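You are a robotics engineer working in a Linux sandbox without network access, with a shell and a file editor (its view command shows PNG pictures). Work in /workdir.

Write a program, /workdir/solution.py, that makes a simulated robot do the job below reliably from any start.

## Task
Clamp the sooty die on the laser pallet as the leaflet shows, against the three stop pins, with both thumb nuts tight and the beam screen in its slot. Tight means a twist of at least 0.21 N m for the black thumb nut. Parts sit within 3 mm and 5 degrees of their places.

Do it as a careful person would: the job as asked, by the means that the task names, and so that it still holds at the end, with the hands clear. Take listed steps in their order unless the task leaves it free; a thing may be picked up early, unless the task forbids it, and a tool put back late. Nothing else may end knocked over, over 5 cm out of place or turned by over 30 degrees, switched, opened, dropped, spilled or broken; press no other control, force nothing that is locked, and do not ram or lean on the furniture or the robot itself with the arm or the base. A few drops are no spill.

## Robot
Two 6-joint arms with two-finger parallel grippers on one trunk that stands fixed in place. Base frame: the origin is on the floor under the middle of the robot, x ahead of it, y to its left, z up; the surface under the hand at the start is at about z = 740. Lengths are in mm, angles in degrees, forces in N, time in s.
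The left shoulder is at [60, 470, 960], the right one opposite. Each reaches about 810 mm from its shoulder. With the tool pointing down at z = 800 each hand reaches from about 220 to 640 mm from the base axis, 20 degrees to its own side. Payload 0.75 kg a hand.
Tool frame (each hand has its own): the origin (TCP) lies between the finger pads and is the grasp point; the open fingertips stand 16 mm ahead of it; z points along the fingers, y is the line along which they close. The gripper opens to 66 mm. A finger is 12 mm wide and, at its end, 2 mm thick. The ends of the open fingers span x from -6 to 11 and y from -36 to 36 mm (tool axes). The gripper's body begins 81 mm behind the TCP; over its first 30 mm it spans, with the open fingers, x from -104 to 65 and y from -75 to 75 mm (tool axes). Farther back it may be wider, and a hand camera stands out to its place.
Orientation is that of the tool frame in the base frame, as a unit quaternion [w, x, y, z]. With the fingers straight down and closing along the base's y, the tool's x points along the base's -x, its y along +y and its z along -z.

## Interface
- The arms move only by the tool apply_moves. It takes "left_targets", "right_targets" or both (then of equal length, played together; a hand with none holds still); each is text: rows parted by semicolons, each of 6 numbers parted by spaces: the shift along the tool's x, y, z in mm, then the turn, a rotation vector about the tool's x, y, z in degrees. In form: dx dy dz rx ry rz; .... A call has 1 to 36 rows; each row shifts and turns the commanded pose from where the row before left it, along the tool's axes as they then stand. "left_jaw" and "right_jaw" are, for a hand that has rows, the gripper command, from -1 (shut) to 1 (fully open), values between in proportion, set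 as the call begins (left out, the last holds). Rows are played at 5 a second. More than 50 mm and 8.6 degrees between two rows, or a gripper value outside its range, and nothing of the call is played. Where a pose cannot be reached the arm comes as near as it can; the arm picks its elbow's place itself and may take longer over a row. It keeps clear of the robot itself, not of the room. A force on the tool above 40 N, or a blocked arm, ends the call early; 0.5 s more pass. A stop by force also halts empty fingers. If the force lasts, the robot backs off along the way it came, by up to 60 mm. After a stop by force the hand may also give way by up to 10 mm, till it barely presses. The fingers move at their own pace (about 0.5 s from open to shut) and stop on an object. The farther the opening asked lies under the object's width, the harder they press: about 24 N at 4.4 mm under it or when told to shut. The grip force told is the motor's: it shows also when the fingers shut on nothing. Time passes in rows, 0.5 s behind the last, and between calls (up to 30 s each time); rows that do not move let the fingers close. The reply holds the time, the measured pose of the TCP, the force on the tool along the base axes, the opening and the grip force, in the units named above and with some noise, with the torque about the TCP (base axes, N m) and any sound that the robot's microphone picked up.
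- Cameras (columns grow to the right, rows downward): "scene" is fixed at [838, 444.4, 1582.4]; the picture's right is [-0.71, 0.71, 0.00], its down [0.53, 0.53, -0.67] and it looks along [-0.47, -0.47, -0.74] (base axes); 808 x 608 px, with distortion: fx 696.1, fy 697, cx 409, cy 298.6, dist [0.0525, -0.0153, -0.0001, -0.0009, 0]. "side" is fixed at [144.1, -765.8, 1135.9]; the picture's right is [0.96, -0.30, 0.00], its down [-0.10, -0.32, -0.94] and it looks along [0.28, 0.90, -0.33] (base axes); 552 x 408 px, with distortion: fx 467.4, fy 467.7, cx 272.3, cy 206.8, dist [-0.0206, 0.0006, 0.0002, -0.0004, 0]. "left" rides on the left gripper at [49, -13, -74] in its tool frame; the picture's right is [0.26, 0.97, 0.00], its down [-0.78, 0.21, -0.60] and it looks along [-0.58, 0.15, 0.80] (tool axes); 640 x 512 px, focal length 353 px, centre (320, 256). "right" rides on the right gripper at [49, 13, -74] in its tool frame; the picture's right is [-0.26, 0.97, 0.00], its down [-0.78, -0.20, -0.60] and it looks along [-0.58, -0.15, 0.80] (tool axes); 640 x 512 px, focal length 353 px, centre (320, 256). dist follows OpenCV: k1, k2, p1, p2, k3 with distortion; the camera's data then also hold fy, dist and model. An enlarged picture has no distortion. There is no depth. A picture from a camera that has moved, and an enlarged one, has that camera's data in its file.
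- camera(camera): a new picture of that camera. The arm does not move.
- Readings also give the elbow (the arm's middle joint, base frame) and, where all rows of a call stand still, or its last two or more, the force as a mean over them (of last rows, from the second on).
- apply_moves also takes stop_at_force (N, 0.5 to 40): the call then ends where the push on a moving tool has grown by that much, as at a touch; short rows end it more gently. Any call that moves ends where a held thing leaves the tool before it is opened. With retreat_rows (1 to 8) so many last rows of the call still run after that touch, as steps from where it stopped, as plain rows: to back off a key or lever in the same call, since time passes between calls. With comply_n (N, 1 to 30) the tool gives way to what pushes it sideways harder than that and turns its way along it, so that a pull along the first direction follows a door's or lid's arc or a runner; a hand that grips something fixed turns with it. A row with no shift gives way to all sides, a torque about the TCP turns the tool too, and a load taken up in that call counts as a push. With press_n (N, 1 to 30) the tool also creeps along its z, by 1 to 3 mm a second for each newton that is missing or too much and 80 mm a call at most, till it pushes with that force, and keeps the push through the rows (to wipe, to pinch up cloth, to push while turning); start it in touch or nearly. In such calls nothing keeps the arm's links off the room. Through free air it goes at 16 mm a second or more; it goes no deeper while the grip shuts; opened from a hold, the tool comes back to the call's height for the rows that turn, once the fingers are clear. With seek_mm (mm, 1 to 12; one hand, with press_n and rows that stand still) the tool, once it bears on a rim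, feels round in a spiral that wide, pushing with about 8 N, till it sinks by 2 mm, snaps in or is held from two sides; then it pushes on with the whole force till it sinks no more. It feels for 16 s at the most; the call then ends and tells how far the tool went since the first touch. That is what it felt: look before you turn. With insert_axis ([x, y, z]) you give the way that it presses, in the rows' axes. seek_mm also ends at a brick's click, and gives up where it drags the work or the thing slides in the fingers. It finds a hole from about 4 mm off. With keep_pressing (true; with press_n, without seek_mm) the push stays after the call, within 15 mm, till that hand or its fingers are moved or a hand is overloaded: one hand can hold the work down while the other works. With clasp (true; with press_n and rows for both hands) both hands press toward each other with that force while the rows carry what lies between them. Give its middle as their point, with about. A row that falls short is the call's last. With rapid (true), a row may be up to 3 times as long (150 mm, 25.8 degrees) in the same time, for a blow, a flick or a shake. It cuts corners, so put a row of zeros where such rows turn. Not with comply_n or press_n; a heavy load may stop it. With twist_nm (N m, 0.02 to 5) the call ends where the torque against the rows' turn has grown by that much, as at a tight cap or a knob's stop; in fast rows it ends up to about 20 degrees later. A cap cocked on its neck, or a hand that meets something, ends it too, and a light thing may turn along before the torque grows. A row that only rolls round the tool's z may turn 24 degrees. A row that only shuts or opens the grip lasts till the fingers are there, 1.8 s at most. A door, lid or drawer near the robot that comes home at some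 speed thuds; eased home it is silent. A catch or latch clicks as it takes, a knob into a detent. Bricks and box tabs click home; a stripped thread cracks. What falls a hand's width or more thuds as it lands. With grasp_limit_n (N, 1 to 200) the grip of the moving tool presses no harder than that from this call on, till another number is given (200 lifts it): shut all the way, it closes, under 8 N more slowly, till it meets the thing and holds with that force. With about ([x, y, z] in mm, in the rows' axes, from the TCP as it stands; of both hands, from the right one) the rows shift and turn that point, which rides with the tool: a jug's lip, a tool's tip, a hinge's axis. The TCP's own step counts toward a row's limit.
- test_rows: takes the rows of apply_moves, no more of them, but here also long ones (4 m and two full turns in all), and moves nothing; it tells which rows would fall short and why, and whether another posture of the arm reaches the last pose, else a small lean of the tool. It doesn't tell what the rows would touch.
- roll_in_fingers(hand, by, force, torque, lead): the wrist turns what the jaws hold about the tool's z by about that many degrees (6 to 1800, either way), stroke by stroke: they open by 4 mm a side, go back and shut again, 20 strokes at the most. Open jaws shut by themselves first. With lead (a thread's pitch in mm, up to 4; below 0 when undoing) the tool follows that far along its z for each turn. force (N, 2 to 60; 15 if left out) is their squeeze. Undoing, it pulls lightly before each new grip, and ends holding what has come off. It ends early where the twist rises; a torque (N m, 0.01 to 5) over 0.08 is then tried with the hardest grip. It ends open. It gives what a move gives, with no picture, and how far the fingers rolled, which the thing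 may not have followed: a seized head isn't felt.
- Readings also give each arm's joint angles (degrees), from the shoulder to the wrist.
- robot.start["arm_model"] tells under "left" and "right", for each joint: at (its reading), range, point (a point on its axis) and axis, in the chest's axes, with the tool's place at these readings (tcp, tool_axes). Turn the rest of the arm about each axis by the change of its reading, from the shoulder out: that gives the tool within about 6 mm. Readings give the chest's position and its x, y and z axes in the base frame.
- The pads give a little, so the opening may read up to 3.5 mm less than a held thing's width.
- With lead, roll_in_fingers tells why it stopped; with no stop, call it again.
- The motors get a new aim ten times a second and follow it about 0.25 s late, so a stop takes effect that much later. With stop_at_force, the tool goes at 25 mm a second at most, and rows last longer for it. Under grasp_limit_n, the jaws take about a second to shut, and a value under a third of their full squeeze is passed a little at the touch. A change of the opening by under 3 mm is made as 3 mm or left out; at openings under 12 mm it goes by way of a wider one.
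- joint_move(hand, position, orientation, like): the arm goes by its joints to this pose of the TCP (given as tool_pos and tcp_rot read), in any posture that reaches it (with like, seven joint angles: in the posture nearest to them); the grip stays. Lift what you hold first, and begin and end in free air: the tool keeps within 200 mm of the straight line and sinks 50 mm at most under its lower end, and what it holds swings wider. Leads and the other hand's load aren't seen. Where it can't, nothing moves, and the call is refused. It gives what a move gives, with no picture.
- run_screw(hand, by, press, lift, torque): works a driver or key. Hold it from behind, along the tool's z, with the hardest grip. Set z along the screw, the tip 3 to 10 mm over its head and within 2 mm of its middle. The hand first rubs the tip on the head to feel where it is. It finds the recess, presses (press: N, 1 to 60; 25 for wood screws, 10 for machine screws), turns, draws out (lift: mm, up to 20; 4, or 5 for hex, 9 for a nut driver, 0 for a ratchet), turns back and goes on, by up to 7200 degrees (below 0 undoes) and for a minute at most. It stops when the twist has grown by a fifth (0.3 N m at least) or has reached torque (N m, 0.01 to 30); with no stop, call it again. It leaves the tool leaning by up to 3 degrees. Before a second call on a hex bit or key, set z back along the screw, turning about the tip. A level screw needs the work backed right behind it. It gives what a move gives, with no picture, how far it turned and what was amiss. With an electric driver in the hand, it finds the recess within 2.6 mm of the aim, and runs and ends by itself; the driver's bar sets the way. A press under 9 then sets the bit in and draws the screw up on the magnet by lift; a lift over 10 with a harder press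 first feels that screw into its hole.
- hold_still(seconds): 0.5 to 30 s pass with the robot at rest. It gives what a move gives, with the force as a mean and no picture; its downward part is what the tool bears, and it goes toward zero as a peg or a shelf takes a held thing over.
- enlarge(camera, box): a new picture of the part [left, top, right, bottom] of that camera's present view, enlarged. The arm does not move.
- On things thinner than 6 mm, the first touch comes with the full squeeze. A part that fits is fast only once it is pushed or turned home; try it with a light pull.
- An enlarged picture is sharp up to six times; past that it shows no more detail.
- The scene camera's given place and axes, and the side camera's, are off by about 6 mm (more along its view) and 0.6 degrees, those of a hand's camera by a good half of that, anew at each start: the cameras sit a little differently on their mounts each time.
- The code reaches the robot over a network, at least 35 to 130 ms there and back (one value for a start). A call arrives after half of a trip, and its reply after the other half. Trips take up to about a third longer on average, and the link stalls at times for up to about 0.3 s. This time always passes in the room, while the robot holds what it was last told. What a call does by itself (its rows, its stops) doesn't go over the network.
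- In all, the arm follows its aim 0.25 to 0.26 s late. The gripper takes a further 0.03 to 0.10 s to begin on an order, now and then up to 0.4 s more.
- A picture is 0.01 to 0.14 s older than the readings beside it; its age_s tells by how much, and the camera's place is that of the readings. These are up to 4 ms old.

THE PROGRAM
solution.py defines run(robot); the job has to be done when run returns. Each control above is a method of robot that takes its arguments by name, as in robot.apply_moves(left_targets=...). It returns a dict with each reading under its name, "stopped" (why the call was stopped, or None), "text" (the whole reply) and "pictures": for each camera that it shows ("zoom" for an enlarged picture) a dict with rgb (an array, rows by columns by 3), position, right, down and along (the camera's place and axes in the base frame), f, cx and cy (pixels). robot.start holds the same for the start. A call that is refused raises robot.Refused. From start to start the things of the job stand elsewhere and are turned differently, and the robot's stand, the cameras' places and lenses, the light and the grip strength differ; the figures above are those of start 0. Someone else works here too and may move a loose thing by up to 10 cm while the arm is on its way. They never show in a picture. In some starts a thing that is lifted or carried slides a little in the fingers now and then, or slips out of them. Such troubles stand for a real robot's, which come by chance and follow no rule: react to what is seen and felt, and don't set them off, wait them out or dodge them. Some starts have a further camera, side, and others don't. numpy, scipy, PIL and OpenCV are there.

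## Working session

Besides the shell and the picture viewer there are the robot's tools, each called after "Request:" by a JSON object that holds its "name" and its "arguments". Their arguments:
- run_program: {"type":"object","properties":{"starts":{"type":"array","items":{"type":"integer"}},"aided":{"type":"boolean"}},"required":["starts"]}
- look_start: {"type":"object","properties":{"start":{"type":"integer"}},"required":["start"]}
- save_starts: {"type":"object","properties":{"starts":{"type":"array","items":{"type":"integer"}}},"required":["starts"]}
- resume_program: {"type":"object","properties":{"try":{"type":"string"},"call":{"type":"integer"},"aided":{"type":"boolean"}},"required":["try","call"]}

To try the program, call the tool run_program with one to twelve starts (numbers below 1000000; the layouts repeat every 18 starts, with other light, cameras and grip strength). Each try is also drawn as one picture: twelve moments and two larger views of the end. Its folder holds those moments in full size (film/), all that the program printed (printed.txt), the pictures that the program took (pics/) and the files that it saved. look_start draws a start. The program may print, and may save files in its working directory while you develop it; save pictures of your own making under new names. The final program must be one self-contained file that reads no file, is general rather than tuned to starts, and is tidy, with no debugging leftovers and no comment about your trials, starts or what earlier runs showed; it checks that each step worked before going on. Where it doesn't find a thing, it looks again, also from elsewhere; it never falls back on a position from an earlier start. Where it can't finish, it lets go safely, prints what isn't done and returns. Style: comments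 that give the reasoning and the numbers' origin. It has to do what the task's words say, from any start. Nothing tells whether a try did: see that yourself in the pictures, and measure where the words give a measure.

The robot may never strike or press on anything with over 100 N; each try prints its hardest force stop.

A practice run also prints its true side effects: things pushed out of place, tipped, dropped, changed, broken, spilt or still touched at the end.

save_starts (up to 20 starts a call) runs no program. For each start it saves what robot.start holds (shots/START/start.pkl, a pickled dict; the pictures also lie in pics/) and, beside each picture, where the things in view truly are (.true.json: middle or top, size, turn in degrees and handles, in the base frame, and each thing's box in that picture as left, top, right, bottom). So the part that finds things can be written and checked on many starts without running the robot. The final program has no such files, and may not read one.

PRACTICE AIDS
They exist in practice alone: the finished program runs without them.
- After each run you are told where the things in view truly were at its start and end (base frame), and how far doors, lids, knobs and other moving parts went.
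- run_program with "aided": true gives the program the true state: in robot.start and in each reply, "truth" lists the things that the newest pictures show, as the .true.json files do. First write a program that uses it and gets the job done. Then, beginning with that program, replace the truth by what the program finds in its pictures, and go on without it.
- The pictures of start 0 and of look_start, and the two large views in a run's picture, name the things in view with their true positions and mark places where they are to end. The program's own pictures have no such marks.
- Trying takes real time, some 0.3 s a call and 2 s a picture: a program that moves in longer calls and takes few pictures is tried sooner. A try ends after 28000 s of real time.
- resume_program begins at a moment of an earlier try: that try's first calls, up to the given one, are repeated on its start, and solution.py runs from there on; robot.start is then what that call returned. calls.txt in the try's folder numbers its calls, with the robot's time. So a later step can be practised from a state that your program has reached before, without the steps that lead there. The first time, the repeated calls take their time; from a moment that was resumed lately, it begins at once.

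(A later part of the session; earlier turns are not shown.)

```bash
cd /workdir && cat src/80_job*
```

```text
# ---------------------------------------------------------------------------
# The job.
# ---------------------------------------------------------------------------

SMALL, LARGE = (PIN, BAR, POST, NUT), (STRAP, SCREEN, DIE)
# The kit board keeps the small parts to the pallet's left and the large ones to its right.
USUAL_SPOTS = [((-130, 50), (NUT,)), ((-90, 190), SMALL), ((-50, 330), SMALL), ((60, 330), SMALL),
               ((60, 200), SMALL), ((-160, -20), (NUT,)), ((-165, 140), (NUT,)),
               ((-100, -130), LARGE), ((-10, -250), LARGE), ((-100, -250), LARGE)]
EVERYWHERE = [(x, y) for y in range(420, -381, -115) for x in (-160, -40, 80)]


class Job:
    def __init__(self, robot):
        self.site = Site()
        self.hands = self.site.hands = [Worker(robot, side, self.site) for side in ("left", "right")]
        self.tight = set()

    def get_ready(self):
        left, right = self.hands
        for hand in self.hands:
            # The hands start high over the table, so they can go straight apart.
            hand.follow(list(np.linspace(hand.q, hand.parking, 12)[1:]), learn=False)
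            hand.reset_aim()
            hand.parked = True
        views = left.get_ready()
        left.park()
        right.base = left.stand()
        views += right.get_ready()
        # Each hand's first and last view look out over the pallet.
        T = find_leaflet([view for k, view in enumerate(views) if k % 4 in (0, 3) and view.calibrated])
        note("leaflet", None if T is None else step_between(np.eye(4), T))
        if T is not None:
            self.site.leaflet = [(LEAFLET, T)]

    def onlooker(self, point):
        """The empty hand that is nearest to the point, with the other one out of its way."""
        free = [hand for hand in self.hands if not hand.part]
        hand = min(free, key=lambda hand: norm(point - apply(hand.stand(), hand.shoulder)))
        self.site.other(hand).park()
        return hand

    def look_for(self, spot, kinds, thorough=False, roll=0):
        """Look at a spot of the table, and note the missing parts seen there."""
        site, point = self.site, np.r_[spot[:2], -15.0]
        if not any(map(site.lacks, kinds)):
            return
        hand = self.onlooker(point)
        hand.look_from(point, 270, 15, roll)
        view = hand.take_view()
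        note("LOOK", hand.side, spot, [k.name for k in kinds if site.lacks(k)])
        snap("wide", view, site.loose())
        for kind in filter(site.lacks, kinds):
            # The pallet's holes and reflections look like parts, which lie there only after a drop.
            known = site.loose() + site.leaflet + ([] if thorough else [(PALLET, np.eye(4))])
            guesses = suggest(view.without(known), kind, point, 170)[:5]
            seats = [(1, [seat.pose]) for seat in site.empty_seats() if thorough and seat.kind is kind]
            for score, poses in seats + guesses:
                middle = poses[0][:3, 3]
                taken = any(norm(middle - T[:3, 3]) < 14 for _, T in site.loose())
                if score < (0.3 if thorough else 0.42) or taken or not in_full_view(view, kind, poses[0]):
                    continue
                zoom = hand.look(middle, 2 * norm(kind.half) + 26)
                fit = (locate([zoom], kind.shape, poses[0], (2, 2, 4, 4, 4, 4), hand.hiding()) if score == 1
                       else confirm(view, zoom, kind, poses, hand.hiding()))
                note("candidate", kind.name, score, fit.share, fit.count, fit.pose[:3, 3], fit.pose[:3, 2])
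                if fit.share > 0.3: snap("cand", zoom, [(kind.shape, fit.pose)], hand.hiding())
                if fit.good and fit.count > 100:
                    site.record(Part(kind), fit.pose)
                if not site.lacks(kind):
                    break

    def find_missing(self, needed):
        """Search till all parts are found: where they were, where they belong, then everywhere."""
        site, kinds = self.site, SMALL + LARGE
        if not (site.clues or site.lacks(needed)):
            return
        # A thing that someone moves goes up to 100 mm.
        ring = [np.zeros(3)] + [rot_z(a) @ (85, 0, 0) for a in range(0, 360, 60)]
        looks = [(clue + step, kinds, True) for step in ring for clue in site.clues]
        looks += USUAL_SPOTS + [(spot, kinds, True, 50) for spot, kinds in USUAL_SPOTS]
        looks += [(spot, kinds, True, roll) for roll in (0, -50) for spot in EVERYWHERE]
        for look in looks:
            try:
                self.look_for(*look)
            except Trouble as trouble:
                self.recover(trouble)
        site.clues = []
        if site.lacks(needed):
            raise Hopeless(f"a {needed.name} is nowhere to be found")

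    def recover(self, trouble):
        print("Trouble:", trouble)
        note("TROUBLE", trouble)
        # One hand may be able to get away only after the other.
        for hand in self.hands * 2:
            try:
                hand.recover()
            except Trouble as more:
                print("Trouble:", more)

    def fill(self, seat):
        troubles = 0
        for _ in range(16):
            try:
                self.find_missing(seat.kind)
                if seat not in self.site.empty_seats():
                    return
                move = next_move(self.site, seat, min(troubles, MOST_WHIM))
                if move is None:
                    raise Hopeless(f"no hand can bring {seat}")
                move.hand.carry_out(move)
            except Trouble as trouble:
                troubles += 1
                self.recover(trouble)
        raise Hopeless(f"{seat} keeps going wrong")

    def screw_down(self, nut, wanted):
        self.tight.discard(nut)
        for _ in range(4):
            try:
                hand, sweep = max(((hand, hand.sweep(nut)) for hand in self.hands), key=lambda pair: len(pair[1]))
                note("SWEEP", hand.side, len(sweep), nut.pose[:3, 3], wanted)
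                if len(sweep) > 4 and hand.screw_down(nut, sweep, wanted):
                    self.tight |= {nut} if wanted == TIGHT else set()
                    return
            except Trouble as trouble:
                self.recover(trouble)
        raise Hopeless("a thumb nut does not get tight")

    def inspect(self):
        """Look over the clamped work: later steps may have moved what earlier ones had seated."""
        hand = self.onlooker(30 * UP)
        hand.look_from(30 * UP, 230, 25)
        hand.take_view(PALLET)
        for part in self.site.parts:
            if part.kind in (PIN, DIE, POST, STRAP):
                fit, _ = hand.measure(part, [(1.5, 1.5, 0.6, 1.5, 1.5, 2)], shift(*part.pose[:3, 3]))
                note("INSPECT", part.kind.name, fit.good, part.kind.difference(part.seat.pose, fit.pose))
                if fit.good and any(np.greater(part.kind.difference(part.seat.pose, fit.pose), (3, 5))):
                    part.seat = None

    def work(self):
        self.get_ready()
        for seat in SEATS[:-1]:
            checkpoint(self)
            self.fill(seat)
        # A toe presses the die outside its bar, so one strap tightened alone would tip it;
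        # and tightening one nut may ease the other.
        first, second = (part for part in self.site.parts if part.kind is NUT)
        for nut, wanted in ((first, SNUG), (second, TIGHT), (first, TIGHT), (second, TIGHT)):
            checkpoint(self)
            self.screw_down(nut, wanted)
        checkpoint(self)
        self.fill(SEATS[-1])
        self.inspect()

    def leave(self):
        """Set down what a hand still holds, in the end wherever there is room, and take both hands away."""
        for whim, hand in itertools.product(range(1, MOST_WHIM + 3), self.hands):
            try:
                move = plan(self.site, hand.part, None, True, whim) if hand.part else None
                if move:
                    move.hand.carry_out(move)
                hand.park()
            except Trouble as trouble:
                self.recover(trouble)

    def report(self):
        undone = [f"{seat} is not in place" for seat in self.site.empty_seats()]
        undone += ["a thumb nut is not tight"] * (2 - len(self.tight))
        print("Not done: " + "; ".join(undone) if undone else "Done: all parts seen in place, both nuts tight.")


def run(robot):
    job = Job(Counting(robot))
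    try:
        job.work()
    except (Hopeless, Trouble) as reason:
        print("Giving up:", reason)
        note("GIVE UP", reason)
    job.leave()
    job.report()
```

```bash
cd /workdir && cat src/20_view* src/25_kit*
```

```text
# ---------------------------------------------------------------------------
# Pictures, and the fit of a shape's edges to them.
# ---------------------------------------------------------------------------

class View:
    """A picture without distortion, the camera's pose, and the fingers in front of it."""

    def __init__(self, picture, camera=None):
        rgb = np.asarray(picture["rgb"], np.uint8)
        self.f, self.centre = float(picture["f"]), np.array([picture["cx"], picture["cy"]], float)
        if picture.get("dist") is not None:
            K = np.array([[self.f, 0, self.centre[0]], [0, self.f, self.centre[1]], [0, 0, 1]])
            lens = K.copy()
            lens[1, 1] = picture.get("fy", self.f)
            rgb = cv2.undistort(rgb, lens, np.asarray(picture["dist"], float), None, K)
        self.rgb = rgb
        self.size = np.array(rgb.shape[1::-1])
        self.smooth = cv2.GaussianBlur(rgb.astype(np.float32), (0, 0), 0.7)
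        axes = np.array([picture["right"], picture["down"], picture["along"]], float).T
        self.stated = pose(Rotation.from_matrix(axes).as_matrix(), picture["position"])
        self.camera = self.stated if camera is None else camera
        self.fingers = []       # (shape, pose in the camera's frame)
        self._edges = {}

    def project(self, points):
        p = apply(inv(self.camera), points)
        return p[..., :2] / np.maximum(p[..., 2:], 1e-3) * self.f + self.centre - PIXEL_MIDDLE

    def rays(self, pixels):
        p = (np.asarray(pixels, float) + PIXEL_MIDDLE - self.centre) / self.f
        return np.concatenate([p, np.ones(p.shape[:-1] + (1,))], -1) @ self.camera[:3, :3].T

    def on_level(self, pixels, z):
        rays, eye = self.rays(pixels), self.camera[:3, 3]
        return eye + rays * ((z - eye[2]) / np.minimum(rays[..., 2:], -1e-3))

    def inside(self, pixels, margin=2):
        return ((pixels >= margin) & (pixels < self.size - 1 - margin)).all(-1)

    def sees(self, points, others=(), grow=1.0):
        """Which points are in the picture, hidden neither by the fingers nor by the others."""
        points = np.atleast_2d(points)
        seen = self.inside(self.project(points), 3)
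        covers = [(s, self.camera @ T, 1.0) for s, T in self.fingers] + [(s, T, grow) for s, T in others]
        for shape, T, extra in covers:
            if seen.any():
                back = inv(T)
                seen[seen] = ~shape.hides(apply(back, points[seen]), apply(back, self.camera[:3, 3]), extra)
        return seen

    def scale(self, point):
        """Pixels to the millimetre at a world point."""
        return self.f / max(apply(inv(self.camera), point)[2], 1)

    def cover(self, things):
        """A mask of the pixels in which these (shape, world pose) lie."""
        mask = np.zeros(self.rgb.shape[:2], np.uint8)
        for shape, T in things:
            for solid in shape.solids:
                corners = apply(T, solid.corners)
                if apply(inv(self.camera), corners)[:, 2].max() > 0:
                    pixels = np.clip(self.project(corners), -2e4, 2e4).astype(np.int32)
                    cv2.fillConvexPoly(mask, cv2.convexHull(pixels), 1)
        return mask > 0

    def clear(self):
        """The pixels that the fingers leave free."""
        return ~self.cover([(shape, self.camera @ T) for shape, T in self.fingers])

    def without(self, things):
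        """The same picture, with the pixels of these things left out of searches."""
        view = copy.copy(self)
        view.clear, view._edges = self.clear & ~self.cover(things), {}
        return view

    def hsv(self):
        return cv2.cvtColor(self.smooth / 255, cv2.COLOR_RGB2HSV)

    def edges(self, blur):
        """For each of WAYS directions, how clearly each pixel lies on an edge across it: 0 to 1."""
        if blur not in self._edges:
            soft = cv2.GaussianBlur(self.smooth, (0, 0), blur)
            gx, gy = (cv2.Sobel(soft, cv2.CV_32F, i, 1 - i, scale=blur * 2.5 / 8) for i in (1, 0))
            xx, xy, yy = (cv2.transform(g, np.full((1, 3), 1 / 3)) for g in (gx * gx, gx * gy, gy * gy))
            total = xx + yy + 1e-6
            strength = 255 * total / (total + 12.0 ** 2) * self.clear      # a step of 12 grey levels counts half
            strength[[0, -1]] = strength[:, [0, -1]] = 0
            cos, sin = (xx - yy) / (2 * total), xy / total
            self._edges[blur] = np.array([
                (np.square(np.square(cv2.addWeighted(cos, np.cos(2 * a), sin, np.sin(2 * a), 0.5))) * strength)
                .astype(np.uint8) for a in np.arange(WAYS) * np.pi / WAYS])
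        return self._edges[blur]

    def index(self, points, shifts=None):
        """Where in the flattened picture the points fall, or the points moved by each of the shifts."""
        p = apply(inv(self.camera), points).astype(np.float32)
        x, y, z = p[..., 0], p[..., 1], p[..., 2]
        if shifts is not None:
            s = (shifts @ self.camera[:3, :3]).astype(np.float32)
            x, y, z = x + s[:, :1], y + s[:, 1:2], z + s[:, 2:]
        scale = np.float32(self.f) / np.maximum(z, 1)
        column, row = (np.clip(v * scale + np.float32(c), 0, n - 1).astype(np.int32)
                       for v, c, n in zip((x, y), self.centre, self.size))
        return row * np.int32(self.size[0]) + column

    def colours(self, pixels):
        pixels = np.asarray(pixels, np.float32)
        flat = pixels.reshape(len(pixels), -1, 2)
        found = cv2.remap(self.smooth, flat, None, cv2.INTER_LINEAR, borderMode=cv2.BORDER_REPLICATE)
        return found.reshape(pixels.shape[:-1] + (3,))


PIXEL_MIDDLE = 0.5      # cx and cy count from the picture's corner, arrays from a pixel's middle
WAYS = 16
FAINT_EDGE = 2.0        # grey levels a pixel; the cameras' grain stays under it


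def visible_edges(view, shape, T, others=(), spacing=3.0):
    """Edge points of the shape at T, about spacing pixels apart, and their normals in the picture.

    With others=None, points count even where they are hidden or outside the picture.
    """
    points, tangents = shape.outline(apply(inv(T), view.camera[:3, 3]))
    points, tangents = apply(T, points), tangents @ T[:3, :3].T
    pixels = view.project(points)
    along = view.project(points + 0.05 * tangents) - pixels
    stretch = norm(along) / 0.05 * min(shape.pitch, 1.5)
    keep = np.diff(np.floor(np.r_[0, np.cumsum(np.minimum(stretch / spacing, 1))])) > 0
    if keep.any() and others is not None:
        keep[keep] = view.sees(points[keep], others)
    return points[keep], unit(along[keep])[:, ::-1] * (1, -1)


def pixel_jacobian(view, points, pivot):
    """Pixels per mm and per degree of a small motion about the pivot pose, along its axes."""
    p = apply(inv(view.camera), points)
    lens = np.zeros((len(p), 2, 3))
    lens[:, 0, 0] = lens[:, 1, 1] = view.f / p[:, 2]
    lens[:, :, 2] = -view.f * p[:, :2] / p[:, 2:] ** 2
    axes = pivot[:3, :3].T
    motion = np.concatenate([np.broadcast_to(axes, (len(p), 3, 3)),
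                             np.cross(axes, (points - pivot[:3, 3])[:, None]) * DEG], 1)
    return lens @ view.camera[:3, :3].T @ motion.transpose(0, 2, 1)


def edge_peaks(view, pixels, normals, reach):
    """Along each normal: the offsets of the colour steps found there, and their steepness."""
    s = np.arange(-reach - 2, reach + 3, dtype=float)
    tangents = normals[:, ::-1] * (-1, 1)
    grid = (pixels[:, None, None] + s[None, :, None, None] * normals[:, None, None]
            + np.array([-1.3, 0, 1.3])[None, None, :, None] * tangents[:, None, None])
    profile = view.colours(grid).mean(2)
    steep = norm(profile[:, 2:] - profile[:, :-2]) / (2 * np.sqrt(3))
    a, b, c = steep[:, :-2], steep[:, 1:-1], steep[:, 2:]
    peak = (b > a) & (b >= c) & (b > FAINT_EDGE)
    offsets = s[2:-2] + 0.5 * (a - c) / np.minimum(a - 2 * b + c, -1e-6)
    return np.where(peak, offsets, 1e3), np.where(peak, b, 0)


class Fit:
    """The result of a fit: the pose, the share of edge points that lie on edges, their number."""

    def __init__(self, T, share=0.0, count=0, spread=None):
        self.pose, self.share, self.count = T, share, count
        self.spread = np.eye(6) * 1e4 if spread is None else spread
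        self.merit = count - 0.5 * (count / max(share, 1e-9) - count)      # hits less half the misses
        # True poses have 0.7 to 1 of their edge points on edges, false ones under 0.4.
        self.good = share > 0.55 and count > 40


def fit_edges(views, shape, T, doubt, others=(), pivot=None, reaches=(8, 4, 2), anchor=None):
    """Move the shape from T until its edges lie on the pictures' edges.

    doubt is the standard deviation of the pose anchor (T if left out), along and about the
    axes of the pose pivot (the anchor itself if left out); it holds what the pictures leave open.
    """
    anchor = T if anchor is None else anchor
    pivot = anchor if pivot is None else pivot
    prior = np.diag(np.asarray(doubt, float) ** -2.0)
    to_anchor = inv(pivot) @ anchor
    result = Fit(T)
    for reach in reaches:
        frame = T @ inv(to_anchor)
        away = step_between(pivot, frame)
        rows, offsets, weights = [], [], []
        for view in views:
            points, normals = visible_edges(view, shape, T, others)
            if len(points):
                o, steep = edge_peaks(view, view.project(points), normals, int(reach) + 1)
                rows.append(np.einsum("ni,nij->nj", normals, pixel_jacobian(view, points, frame)))
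                offsets.append(o)
                weights.append(steep / (steep + 3 * FAINT_EDGE))
        if sum(map(len, rows)) < 8:
            return Fit(T)
        J, offsets, weights = np.vstack(rows), np.vstack(offsets), np.vstack(weights)
        x = np.zeros(6)
        for width in np.geomspace(reach * 0.7, max(reach * 0.25, 0.6), 7):
            # Each point is drawn to the steps near it, softly at first and then only to the nearest.
            miss = offsets - (J @ x)[:, None]
            pull = weights * np.exp(-0.5 * np.minimum((miss / width) ** 2, 60))
            total = pull.sum(1)
            aim = (pull * miss).sum(1) / np.maximum(total, 1e-9)
            # Neighbouring points err together: about eight of them count as one.
            w = total / (total + 0.15) / (8 * max(width, 0.5) ** 2)
            information = J.T @ (J * w[:, None]) + prior
            x += np.linalg.solve(information, J.T @ (w * aim) - prior @ (away + x))
        T = stepped(frame, x) @ to_anchor
        on_edge = np.abs(offsets - (J @ x)[:, None]).min(1) < 1.0
        result = Fit(T, on_edge.mean(), int(on_edge.sum()), np.linalg.inv(information))
    return result


def edge_score(view, index, normals, blur):
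    """How well each row of pixels lies on edges across the normals: 0 to 1."""
    way = np.rint(np.arctan2(normals[:, 1], normals[:, 0]) / np.pi * WAYS).astype(np.int32) % WAYS
    return view.edges(blur).take(index + way * np.int32(view.size.prod())).sum(-1) / (255 * len(normals))


def search_edges(view, shape, T, doubt, others=(), pivot=None, tries=4):
    """Poses within the doubt of T that match the picture best, by a narrowing random search."""
    pivot = T if pivot is None else pivot
    points, normals = visible_edges(view, shape, T, others, spacing=5.0)
    if len(points) < 8:
        return [T]
    pick = np.linspace(0, len(points) - 1, min(len(points), 200)).astype(int)
    points, normals = points[pick], normals[pick]
    local = apply(inv(pivot), points)
    doubt = np.asarray(doubt, float)
    J = pixel_jacobian(view, points, pivot) * doubt
    gram = np.einsum("nij,nik->jk", J, J) / len(J)
    gains, modes = np.linalg.eigh(gram)
    gains = np.sqrt(np.maximum(gains, 1e-9))      # pixels moved by one deviation of each mode
    rng = np.random.default_rng(0)
    seeds, blur = np.zeros((1, 6)), float(np.clip(np.ceil(gains[-1] / 7), 1, 8))
    spread, number = np.ones(6) * 1.2, 4000
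    while True:
        z = seeds[np.arange(number) % len(seeds)] + rng.normal(size=(number, 6)) * spread
        z[:len(seeds)] = seeds
        x = z @ modes.T * doubt
        turns = Rotation.from_rotvec(x[:, 3:] * DEG).as_matrix()
        moved = apply(pivot, local @ turns.transpose(0, 2, 1) + x[:, None, :3])
        score = edge_score(view, view.index(moved), normals, blur) - 0.004 * (z * z).sum(1)
        best = []
        rest = np.argsort(-score)[:400]
        while len(rest) and len(best) < 12:
            best.append(rest[0])
            rest = rest[norm((z[rest] - z[rest[0]]) * gains) > 1.5 * blur]
        seeds = z[best]
        if blur == 1 and number < 4000:
            return [stepped(pivot, x[k]) @ inv(pivot) @ T for k in best[:tries]]
        spread, number = np.minimum(1.2 * blur / gains, 0.7), 1800
        blur = max(float(np.floor(blur * 0.65)), 1.0)


def locate(views, shape, T, doubt, others=(), pivot=None, tries=3):
    """Search round T in the first view, then fit in all of them; the best fit wins."""
    fits = [fit_edges(views, shape, start, doubt, others, pivot, (5, 3, 2), T)
            for start in [T] + search_edges(views[0], shape, T, doubt, others, pivot, tries)]
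    return max(fits, key=lambda fit: fit.merit)


def grid(xs, ys, zs=(0,)):
    return np.array(list(itertools.product(xs, ys, zs)), float)


def scan(view, shape, turns, places, blur, count=60):
    """The edge score of the shape for each of the turns (rows) at each of the places (columns)."""
    scores = np.zeros((len(turns), len(places)))
    # Within a cell of 80 mm the camera sees about the same outline.
    cells = np.unique(np.floor((places - places.min(0))[:, :2] / 80), axis=0, return_inverse=True)[1].ravel()
    for cell in np.unique(cells):
        here = places[cells == cell]
        middle = here.mean(0)
        for k, R in enumerate(turns):
            points, normals = visible_edges(view, shape, pose(R, middle), None, 2.0)
            if len(points):
                pick = np.linspace(0, len(points) - 1, count).astype(int)
                scores[k, cells == cell] = edge_score(view, view.index(points[pick], here - middle), normals[pick], blur)
    return scores


def best_poses(scores, turns, places, apart, number):
    """The best of a scan, each at least so far from the better ones, as (score, pose)."""
    best, turn = scores.max(0), scores.argmax(0)
    found = []
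    while len(found) < number and best.max() > 0:
        k = best.argmax()
        found.append((best[k], pose(turns[turn[k]], places[k])))
        best[norm((places - places[k])[:, :2]) < apart] = 0
    return found
# ---------------------------------------------------------------------------
# The kit. The world's origin is the middle of the pallet's top; x points away
# from the robot, y to its left. Sizes are measured in the hand cameras' pictures.
# ---------------------------------------------------------------------------

BOARD_TOP, TABLE_TOP, TABLE_FRONT = -20.0, -32.0, -225.0
STUDS = [np.array([0.0, y, 63.4]) for y in (70, -70)]      # their tips
RIBS = np.array([(-114.0, -95, -12), (-114, -228, -12)])     # the straps are kept on these
SCREEN_RAILS = pose(rot_z(90), (48, -228, 15))      # the screen's pose in them
RINGS = [(38, 173), (38, 229), (38, 285), (-28, 191), (-28, 257)]


def pallet_shape():
    shape = Shape(1.5).box((-62.5, -120, BOARD_TOP), (62.5, 120, 0))
    for hole in ((32.3, 24), (32.3, -24), (0, 50.3), (0, 100), (0, -100)):
        shape.circle(np.r_[hole, 0], 5.2)
    for y in (24, -24):
        shape.rectangle((-22.45, y - 6.55), (22.45, y + 6.55), 0)
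    shape.rectangle((48.8, -60.4), (55.2, 60.4), 0)
    for stud in STUDS:
        shape.lathe([(4, 0), (4, stud[2] - 1), (3, stud[2])], stud * (1, 1, 0))
    return shape


def fixture_shape():
    """The pallet and the board under it."""
    shape = pallet_shape()
    shape.rectangle((-159, -319.5), (74.5, 319.5), BOARD_TOP - 0.5)
    shape.block((-159, -319.5, TABLE_TOP), (74.5, 319.5, BOARD_TOP - 0.5))
    for ring in RINGS:
        shape.lathe([(9.95, BOARD_TOP), (9.95, -10)], np.r_[ring, 0]).circle(np.r_[ring, -10], 5.75)
    for x in (38.4, 51.6):      # the rails that hold the beam screen
        shape.box((x, -268.4, BOARD_TOP), (x + 6, -188.4, -4.6))
    for x, y, z in RIBS:
        shape.block((x - 11, y - 20, BOARD_TOP), (x + 11, y + 20, z - 0.3))
    return shape


def finger_shape(side):
    """One finger in the tool's frame, with the gripper shut: a wedge and the knuckle behind it."""
    sections = [(16, -1, 8.9, -0.1, 1.9), (-14, -11.4, 19.3, 2.8, 15), (-40, -21, 33, 5, 28), (-72, -21, 28, 7, 29)]
    shape = Shape()
    for pair in zip(sections, sections[1:]):
        shape.solids.append(Solid([(x, side * y, z) for z, x0, x1, y0, y1 in pair
                                   for x in (x0, x1) for y in (y0, y1)]))
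    return shape


def fingertip_outline(opening):
    """The three edges of each fingertip that the hand's camera sees against the background."""
    shape, facing = Shape(0.7), unit((1, 0, -1))
    for side in (1, -1):
        for a, b in [((-1, -0.13, 16), (8.9, -0.13, 16)), ((-1, -0.13, 16), (-7.95, 1.8, -4)),
                     ((8.9, 1.9, 16), (12.9, 10.6, -4))]:
            shape.line(*[(x, side * (opening / 2 + y), z) for x, y, z in (a, b)], facing, facing)
    return shape


PALLET, FIXTURE = pallet_shape(), fixture_shape()
FINGERS = {side: finger_shape(side) for side in (1, -1)}


LEVEL = 3.0     # degrees; a fit gives a small part's tilt to about one


def is_level(R):
    return np.abs(R[2]).max() > np.cos(LEVEL * DEG)


class Kind:
    """A kind of part. Its frame lies in its middle, z up as it is fitted, x along its length.

    colour is its ranges of hue (degrees), saturation and value; rests are the ways it can stand
    or lie, the usual one first; turns are those that leave it the same, if it isn't round.
    """

    def __init__(self, name, shape, colour, rests, turns=None):
        self.name, self.shape, self.colour, self.rests = name, shape, colour, rests
        self.round = turns is None
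        self.turns = np.array([pose(R) for R in turns or [rot_z(a) for a in range(0, 360, 10)]])
        self.corners = np.vstack([solid.corners for solid in shape.solids])
        self.half = self.corners.max(0)
        self.skin = np.vstack([solid.skin(15) for solid in shape.solids])

    def foot(self, R):
        """How far its middle is over its lowest point, turned by R."""
        return -(self.corners @ R[2]).min()

    def levelled(self, T):
        """T made level where it is so within a fit's error; a lying round part gets its y level."""
        R = T[:3, :3]
        if self.round and abs(R[2, 2]) < np.cos(LEVEL * DEG):
            return T @ pose(rot_z(heading(R[2])))
        upmost = R[:, np.abs(R[2]).argmax()]
        return pose(shortest_turn(upmost * np.sign(upmost[2]), UP) @ R, T[:3, 3]) if is_level(R) else T

    def nearest_alike(self, T, to):
        """The pose that looks the same as T and is turned least from the pose to."""
        if self.round:
            return pose(shortest_turn(to[:3, 2], T[:3, 2]) @ to[:3, :3], T[:3, 3])
        return max(T @ self.turns, key=lambda A: np.trace(A[:3, :3].T @ to[:3, :3]))

    def difference(self, A, B):
        """How far apart two poses of it are, in mm and in degrees."""
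        step = step_between(A, self.nearest_alike(B, A))
        return norm(step[:3]), norm(step[3:])

    def headings(self, rest, step):
        """The rest turned about the vertical in steps of about so many degrees, none twice."""
        alike = lambda yaw: self.difference(pose(rest), pose(rot_z(yaw) @ rest))[1] < 1
        period = 0 if alike(90) else 180 if alike(180) else 360
        return [rot_z(a) @ rest for a in np.linspace(0, period, max(round(period / step), 1), endpoint=False)]


def turned_shape(height, *profiles):
    shape = Shape(0.5)
    for profile in profiles:
        shape.lathe(profile, (0, 0, -height / 2))
    return shape


def box_shape(half, rounding, holes=()):
    shape = Shape(0.8).box(-np.array(half), half, rounding)
    for x, radius, face in holes:
        shape.circle(np.array([x, 0, face * half[2]]), radius, (0, face), (0, face))
    return shape


SHANK = [(3.6, 0), (5, 1.4), (5, 12)]
HALF_TURNS = [np.eye(3), rot_z(180), rot_x(180), rot_y(180)]
NUT_WIDTH = 29.5
STUD_HOLE = -2.3        # where along a strap; the hole for the post's peg is 30 farther

AS_FITTED, ON_SIDE, ON_END, UPSIDE_DOWN = np.eye(3), rot_x(90), rot_y(90), rot_x(180)
LEANING = rot_y(24)     # a bar with one end on the board and the other on the table

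PIN = Kind("stop pin", turned_shape(38, SHANK, [(8, 12), (8, 36.5), (6.5, 38)]),
           ((-22, 22), (0.42, 1), (0.08, 1)), (AS_FITTED, ON_SIDE, UPSIDE_DOWN))
POST = Kind("heel post", turned_shape(53, SHANK, [(9, 12), (9, 45.6), (8.6, 46)], [(3, 46), (3, 51.4), (1.4, 53)]),
            ((-180, 180), (0, 0.6), (0, 1)), (AS_FITTED, ON_SIDE))      # a mirror: any pale colour
NUT = Kind("thumb nut", turned_shape(15, [(9, 0), (9, 4)], [(14.6, 4), (14.6, 14.4), (14, 15)])
           .circle(7.5 * UP, 4.3).circle(-7.5 * UP, 5.2, (0, -1), (0, -1)),
           ((-180, 180), (0, 0.6), (0, 0.38)), (AS_FITTED, ON_SIDE, UPSIDE_DOWN))
BAR = Kind("rest bar", box_shape((22, 6, 10.5), 0.4),
           ((26, 62), (0.55, 1), (0.12, 1)), (AS_FITTED, ON_SIDE, LEANING, ON_END), HALF_TURNS)
DIE = Kind("die", box_shape((42, 24, 9), 0.6, [(16, 11.45, 1), (-16, 11.45, 1)]),
           ((-180, 180), (0, 0.3), (0, 0.46)), (AS_FITTED, UPSIDE_DOWN, ON_SIDE, ON_END), HALF_TURNS[:2])
STRAP = Kind("strap clamp", box_shape((39, 12, 6), 0.4, [(STUD_HOLE + dx, r, face) for face in (1, -1)
                                                        for dx, r in ((0, 5), (30, 4.1))]),
             ((-165, -115), (0.3, 1), (0.05, 1)), (AS_FITTED, ON_SIDE, ON_END), HALF_TURNS[::2])
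SCREEN = Kind("beam screen", box_shape((60, 3, 35), 0.35),      # flat, it would be too wide for the fingers
              ((95, 165), (0.3, 1), (0.05, 1)), (AS_FITTED,), HALF_TURNS)

# In N, as the arm bears them; the small parts' weight is lost in the joints' friction.
WEIGHTS = {DIE: 5.0, STRAP: 1.5}


class Seat:
    """Where a part is put. On its way down it can first catch on something entry mm higher.

    lead is the point of it that has to find its way in. It may come down off its place by aside,
    and turned about the lead by rock; well past the entry it then goes over to its place, and on
    by the share beyond of aside, to lean on the wall there. Let go, a rocked part drops level.
    The task allows 3 mm and 5 degrees; slack leaves room for what a picture can be off by.
    """

    def __init__(self, kind, T, entry=0, lead=None, aside=(0, 0), rock=(0, 0, 0), beyond=0, slack=(2.2, 3.8)):
        self.kind, self.pose, self.entry, self.beyond, self.slack = kind, T, entry, beyond, slack
        self.aside, self.rock = np.array(aside), np.array(rock)
        self.lead = apply(T, -kind.foot(T[:3, :3]) * T[2, :3] if lead is None else lead)

    def mirrored(self):
        """The same seat, entered with the part's other end first."""
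        twin = copy.copy(self)
        twin.lead = apply(turned_about(rot_z(180), self.pose[:3, 3]), self.lead)
        twin.aside, twin.rock = -self.aside, -self.rock
        return twin

    def way_in(self):
        """The motions that take the part from its place to each step of its way there, and lower.

        The steps are so short that catching on a rim does no harm.
        """
        steps = [(self.entry + z, 1) for z in (3, 1, -1, -3, -5.5)]
        if self.aside.any():
            steps += [(self.entry - 5.5, side) for side in (0, -self.beyond)]
        steps += [(z, -self.beyond) for z in np.arange(self.entry - 8, -7.5, -2.5)]
        return [shift(*side * self.aside, z) @ turned_about(rot_vec(self.rock), self.lead) for z, side in steps]

    def holds(self, T):
        return all(np.less(self.kind.difference(self.pose, T), self.slack))

    def __str__(self):
        return f"the {self.kind.name} at ({self.pose[0, 3]:.0f}, {self.pose[1, 3]:.0f}) on the pallet"


THREAD_START, NUT_HOME, THREAD_PITCH = 61.5, 53.6, 1.25     # heights of a nut's middle; an M8 thread

# The leaflet's steps, in its order. The nuts are tightened before the last one.
SEATS = [
    *(Seat(PIN, shift(x, y, 7), 12) for x, y in ((32.3, 24), (32.3, -24), (0, 50.3))),
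    # Pockets and slot leave under half a millimetre: one end goes in first and feels for its wall.
    # The rock is such that the other end is just inside when the first is at the bottom.
    *(Seat(BAR, shift(0, y, 5.5), 5, (-22, 0, -10.5), (1.8, 0), (0, -5, 0), 1) for y in (24, -24)),
    # The die comes down clear of the pins' heads and then goes over against them. It touches them
    # at 0.3, and they have so much play in their holes that they would give way to a push.
    Seat(DIE, pose(rot_z(90), (0.6, 0.6, 25)), 10, aside=(-1.8, -1.8), slack=(1.8, 2.5)),
    *(Seat(POST, shift(0, y, 14.5), 12) for y in (100, -100)),
    *(Seat(STRAP, pose(rot_z(a)) @ shift(70 - STUD_HOLE, 0, 40), 29.5, (STUD_HOLE, 0, -6)) for a in (90, -90)),
    *(Seat(NUT, shift(0, y, THREAD_START), 9.5, slack=(2.2, 8)) for y in (70, -70)),
    Seat(SCREEN, pose(rot_z(90), (52, 0, 22)), 13, (-60, 0, -35), (0, 3), (3.7, 0, 0), 0.7),
]
```

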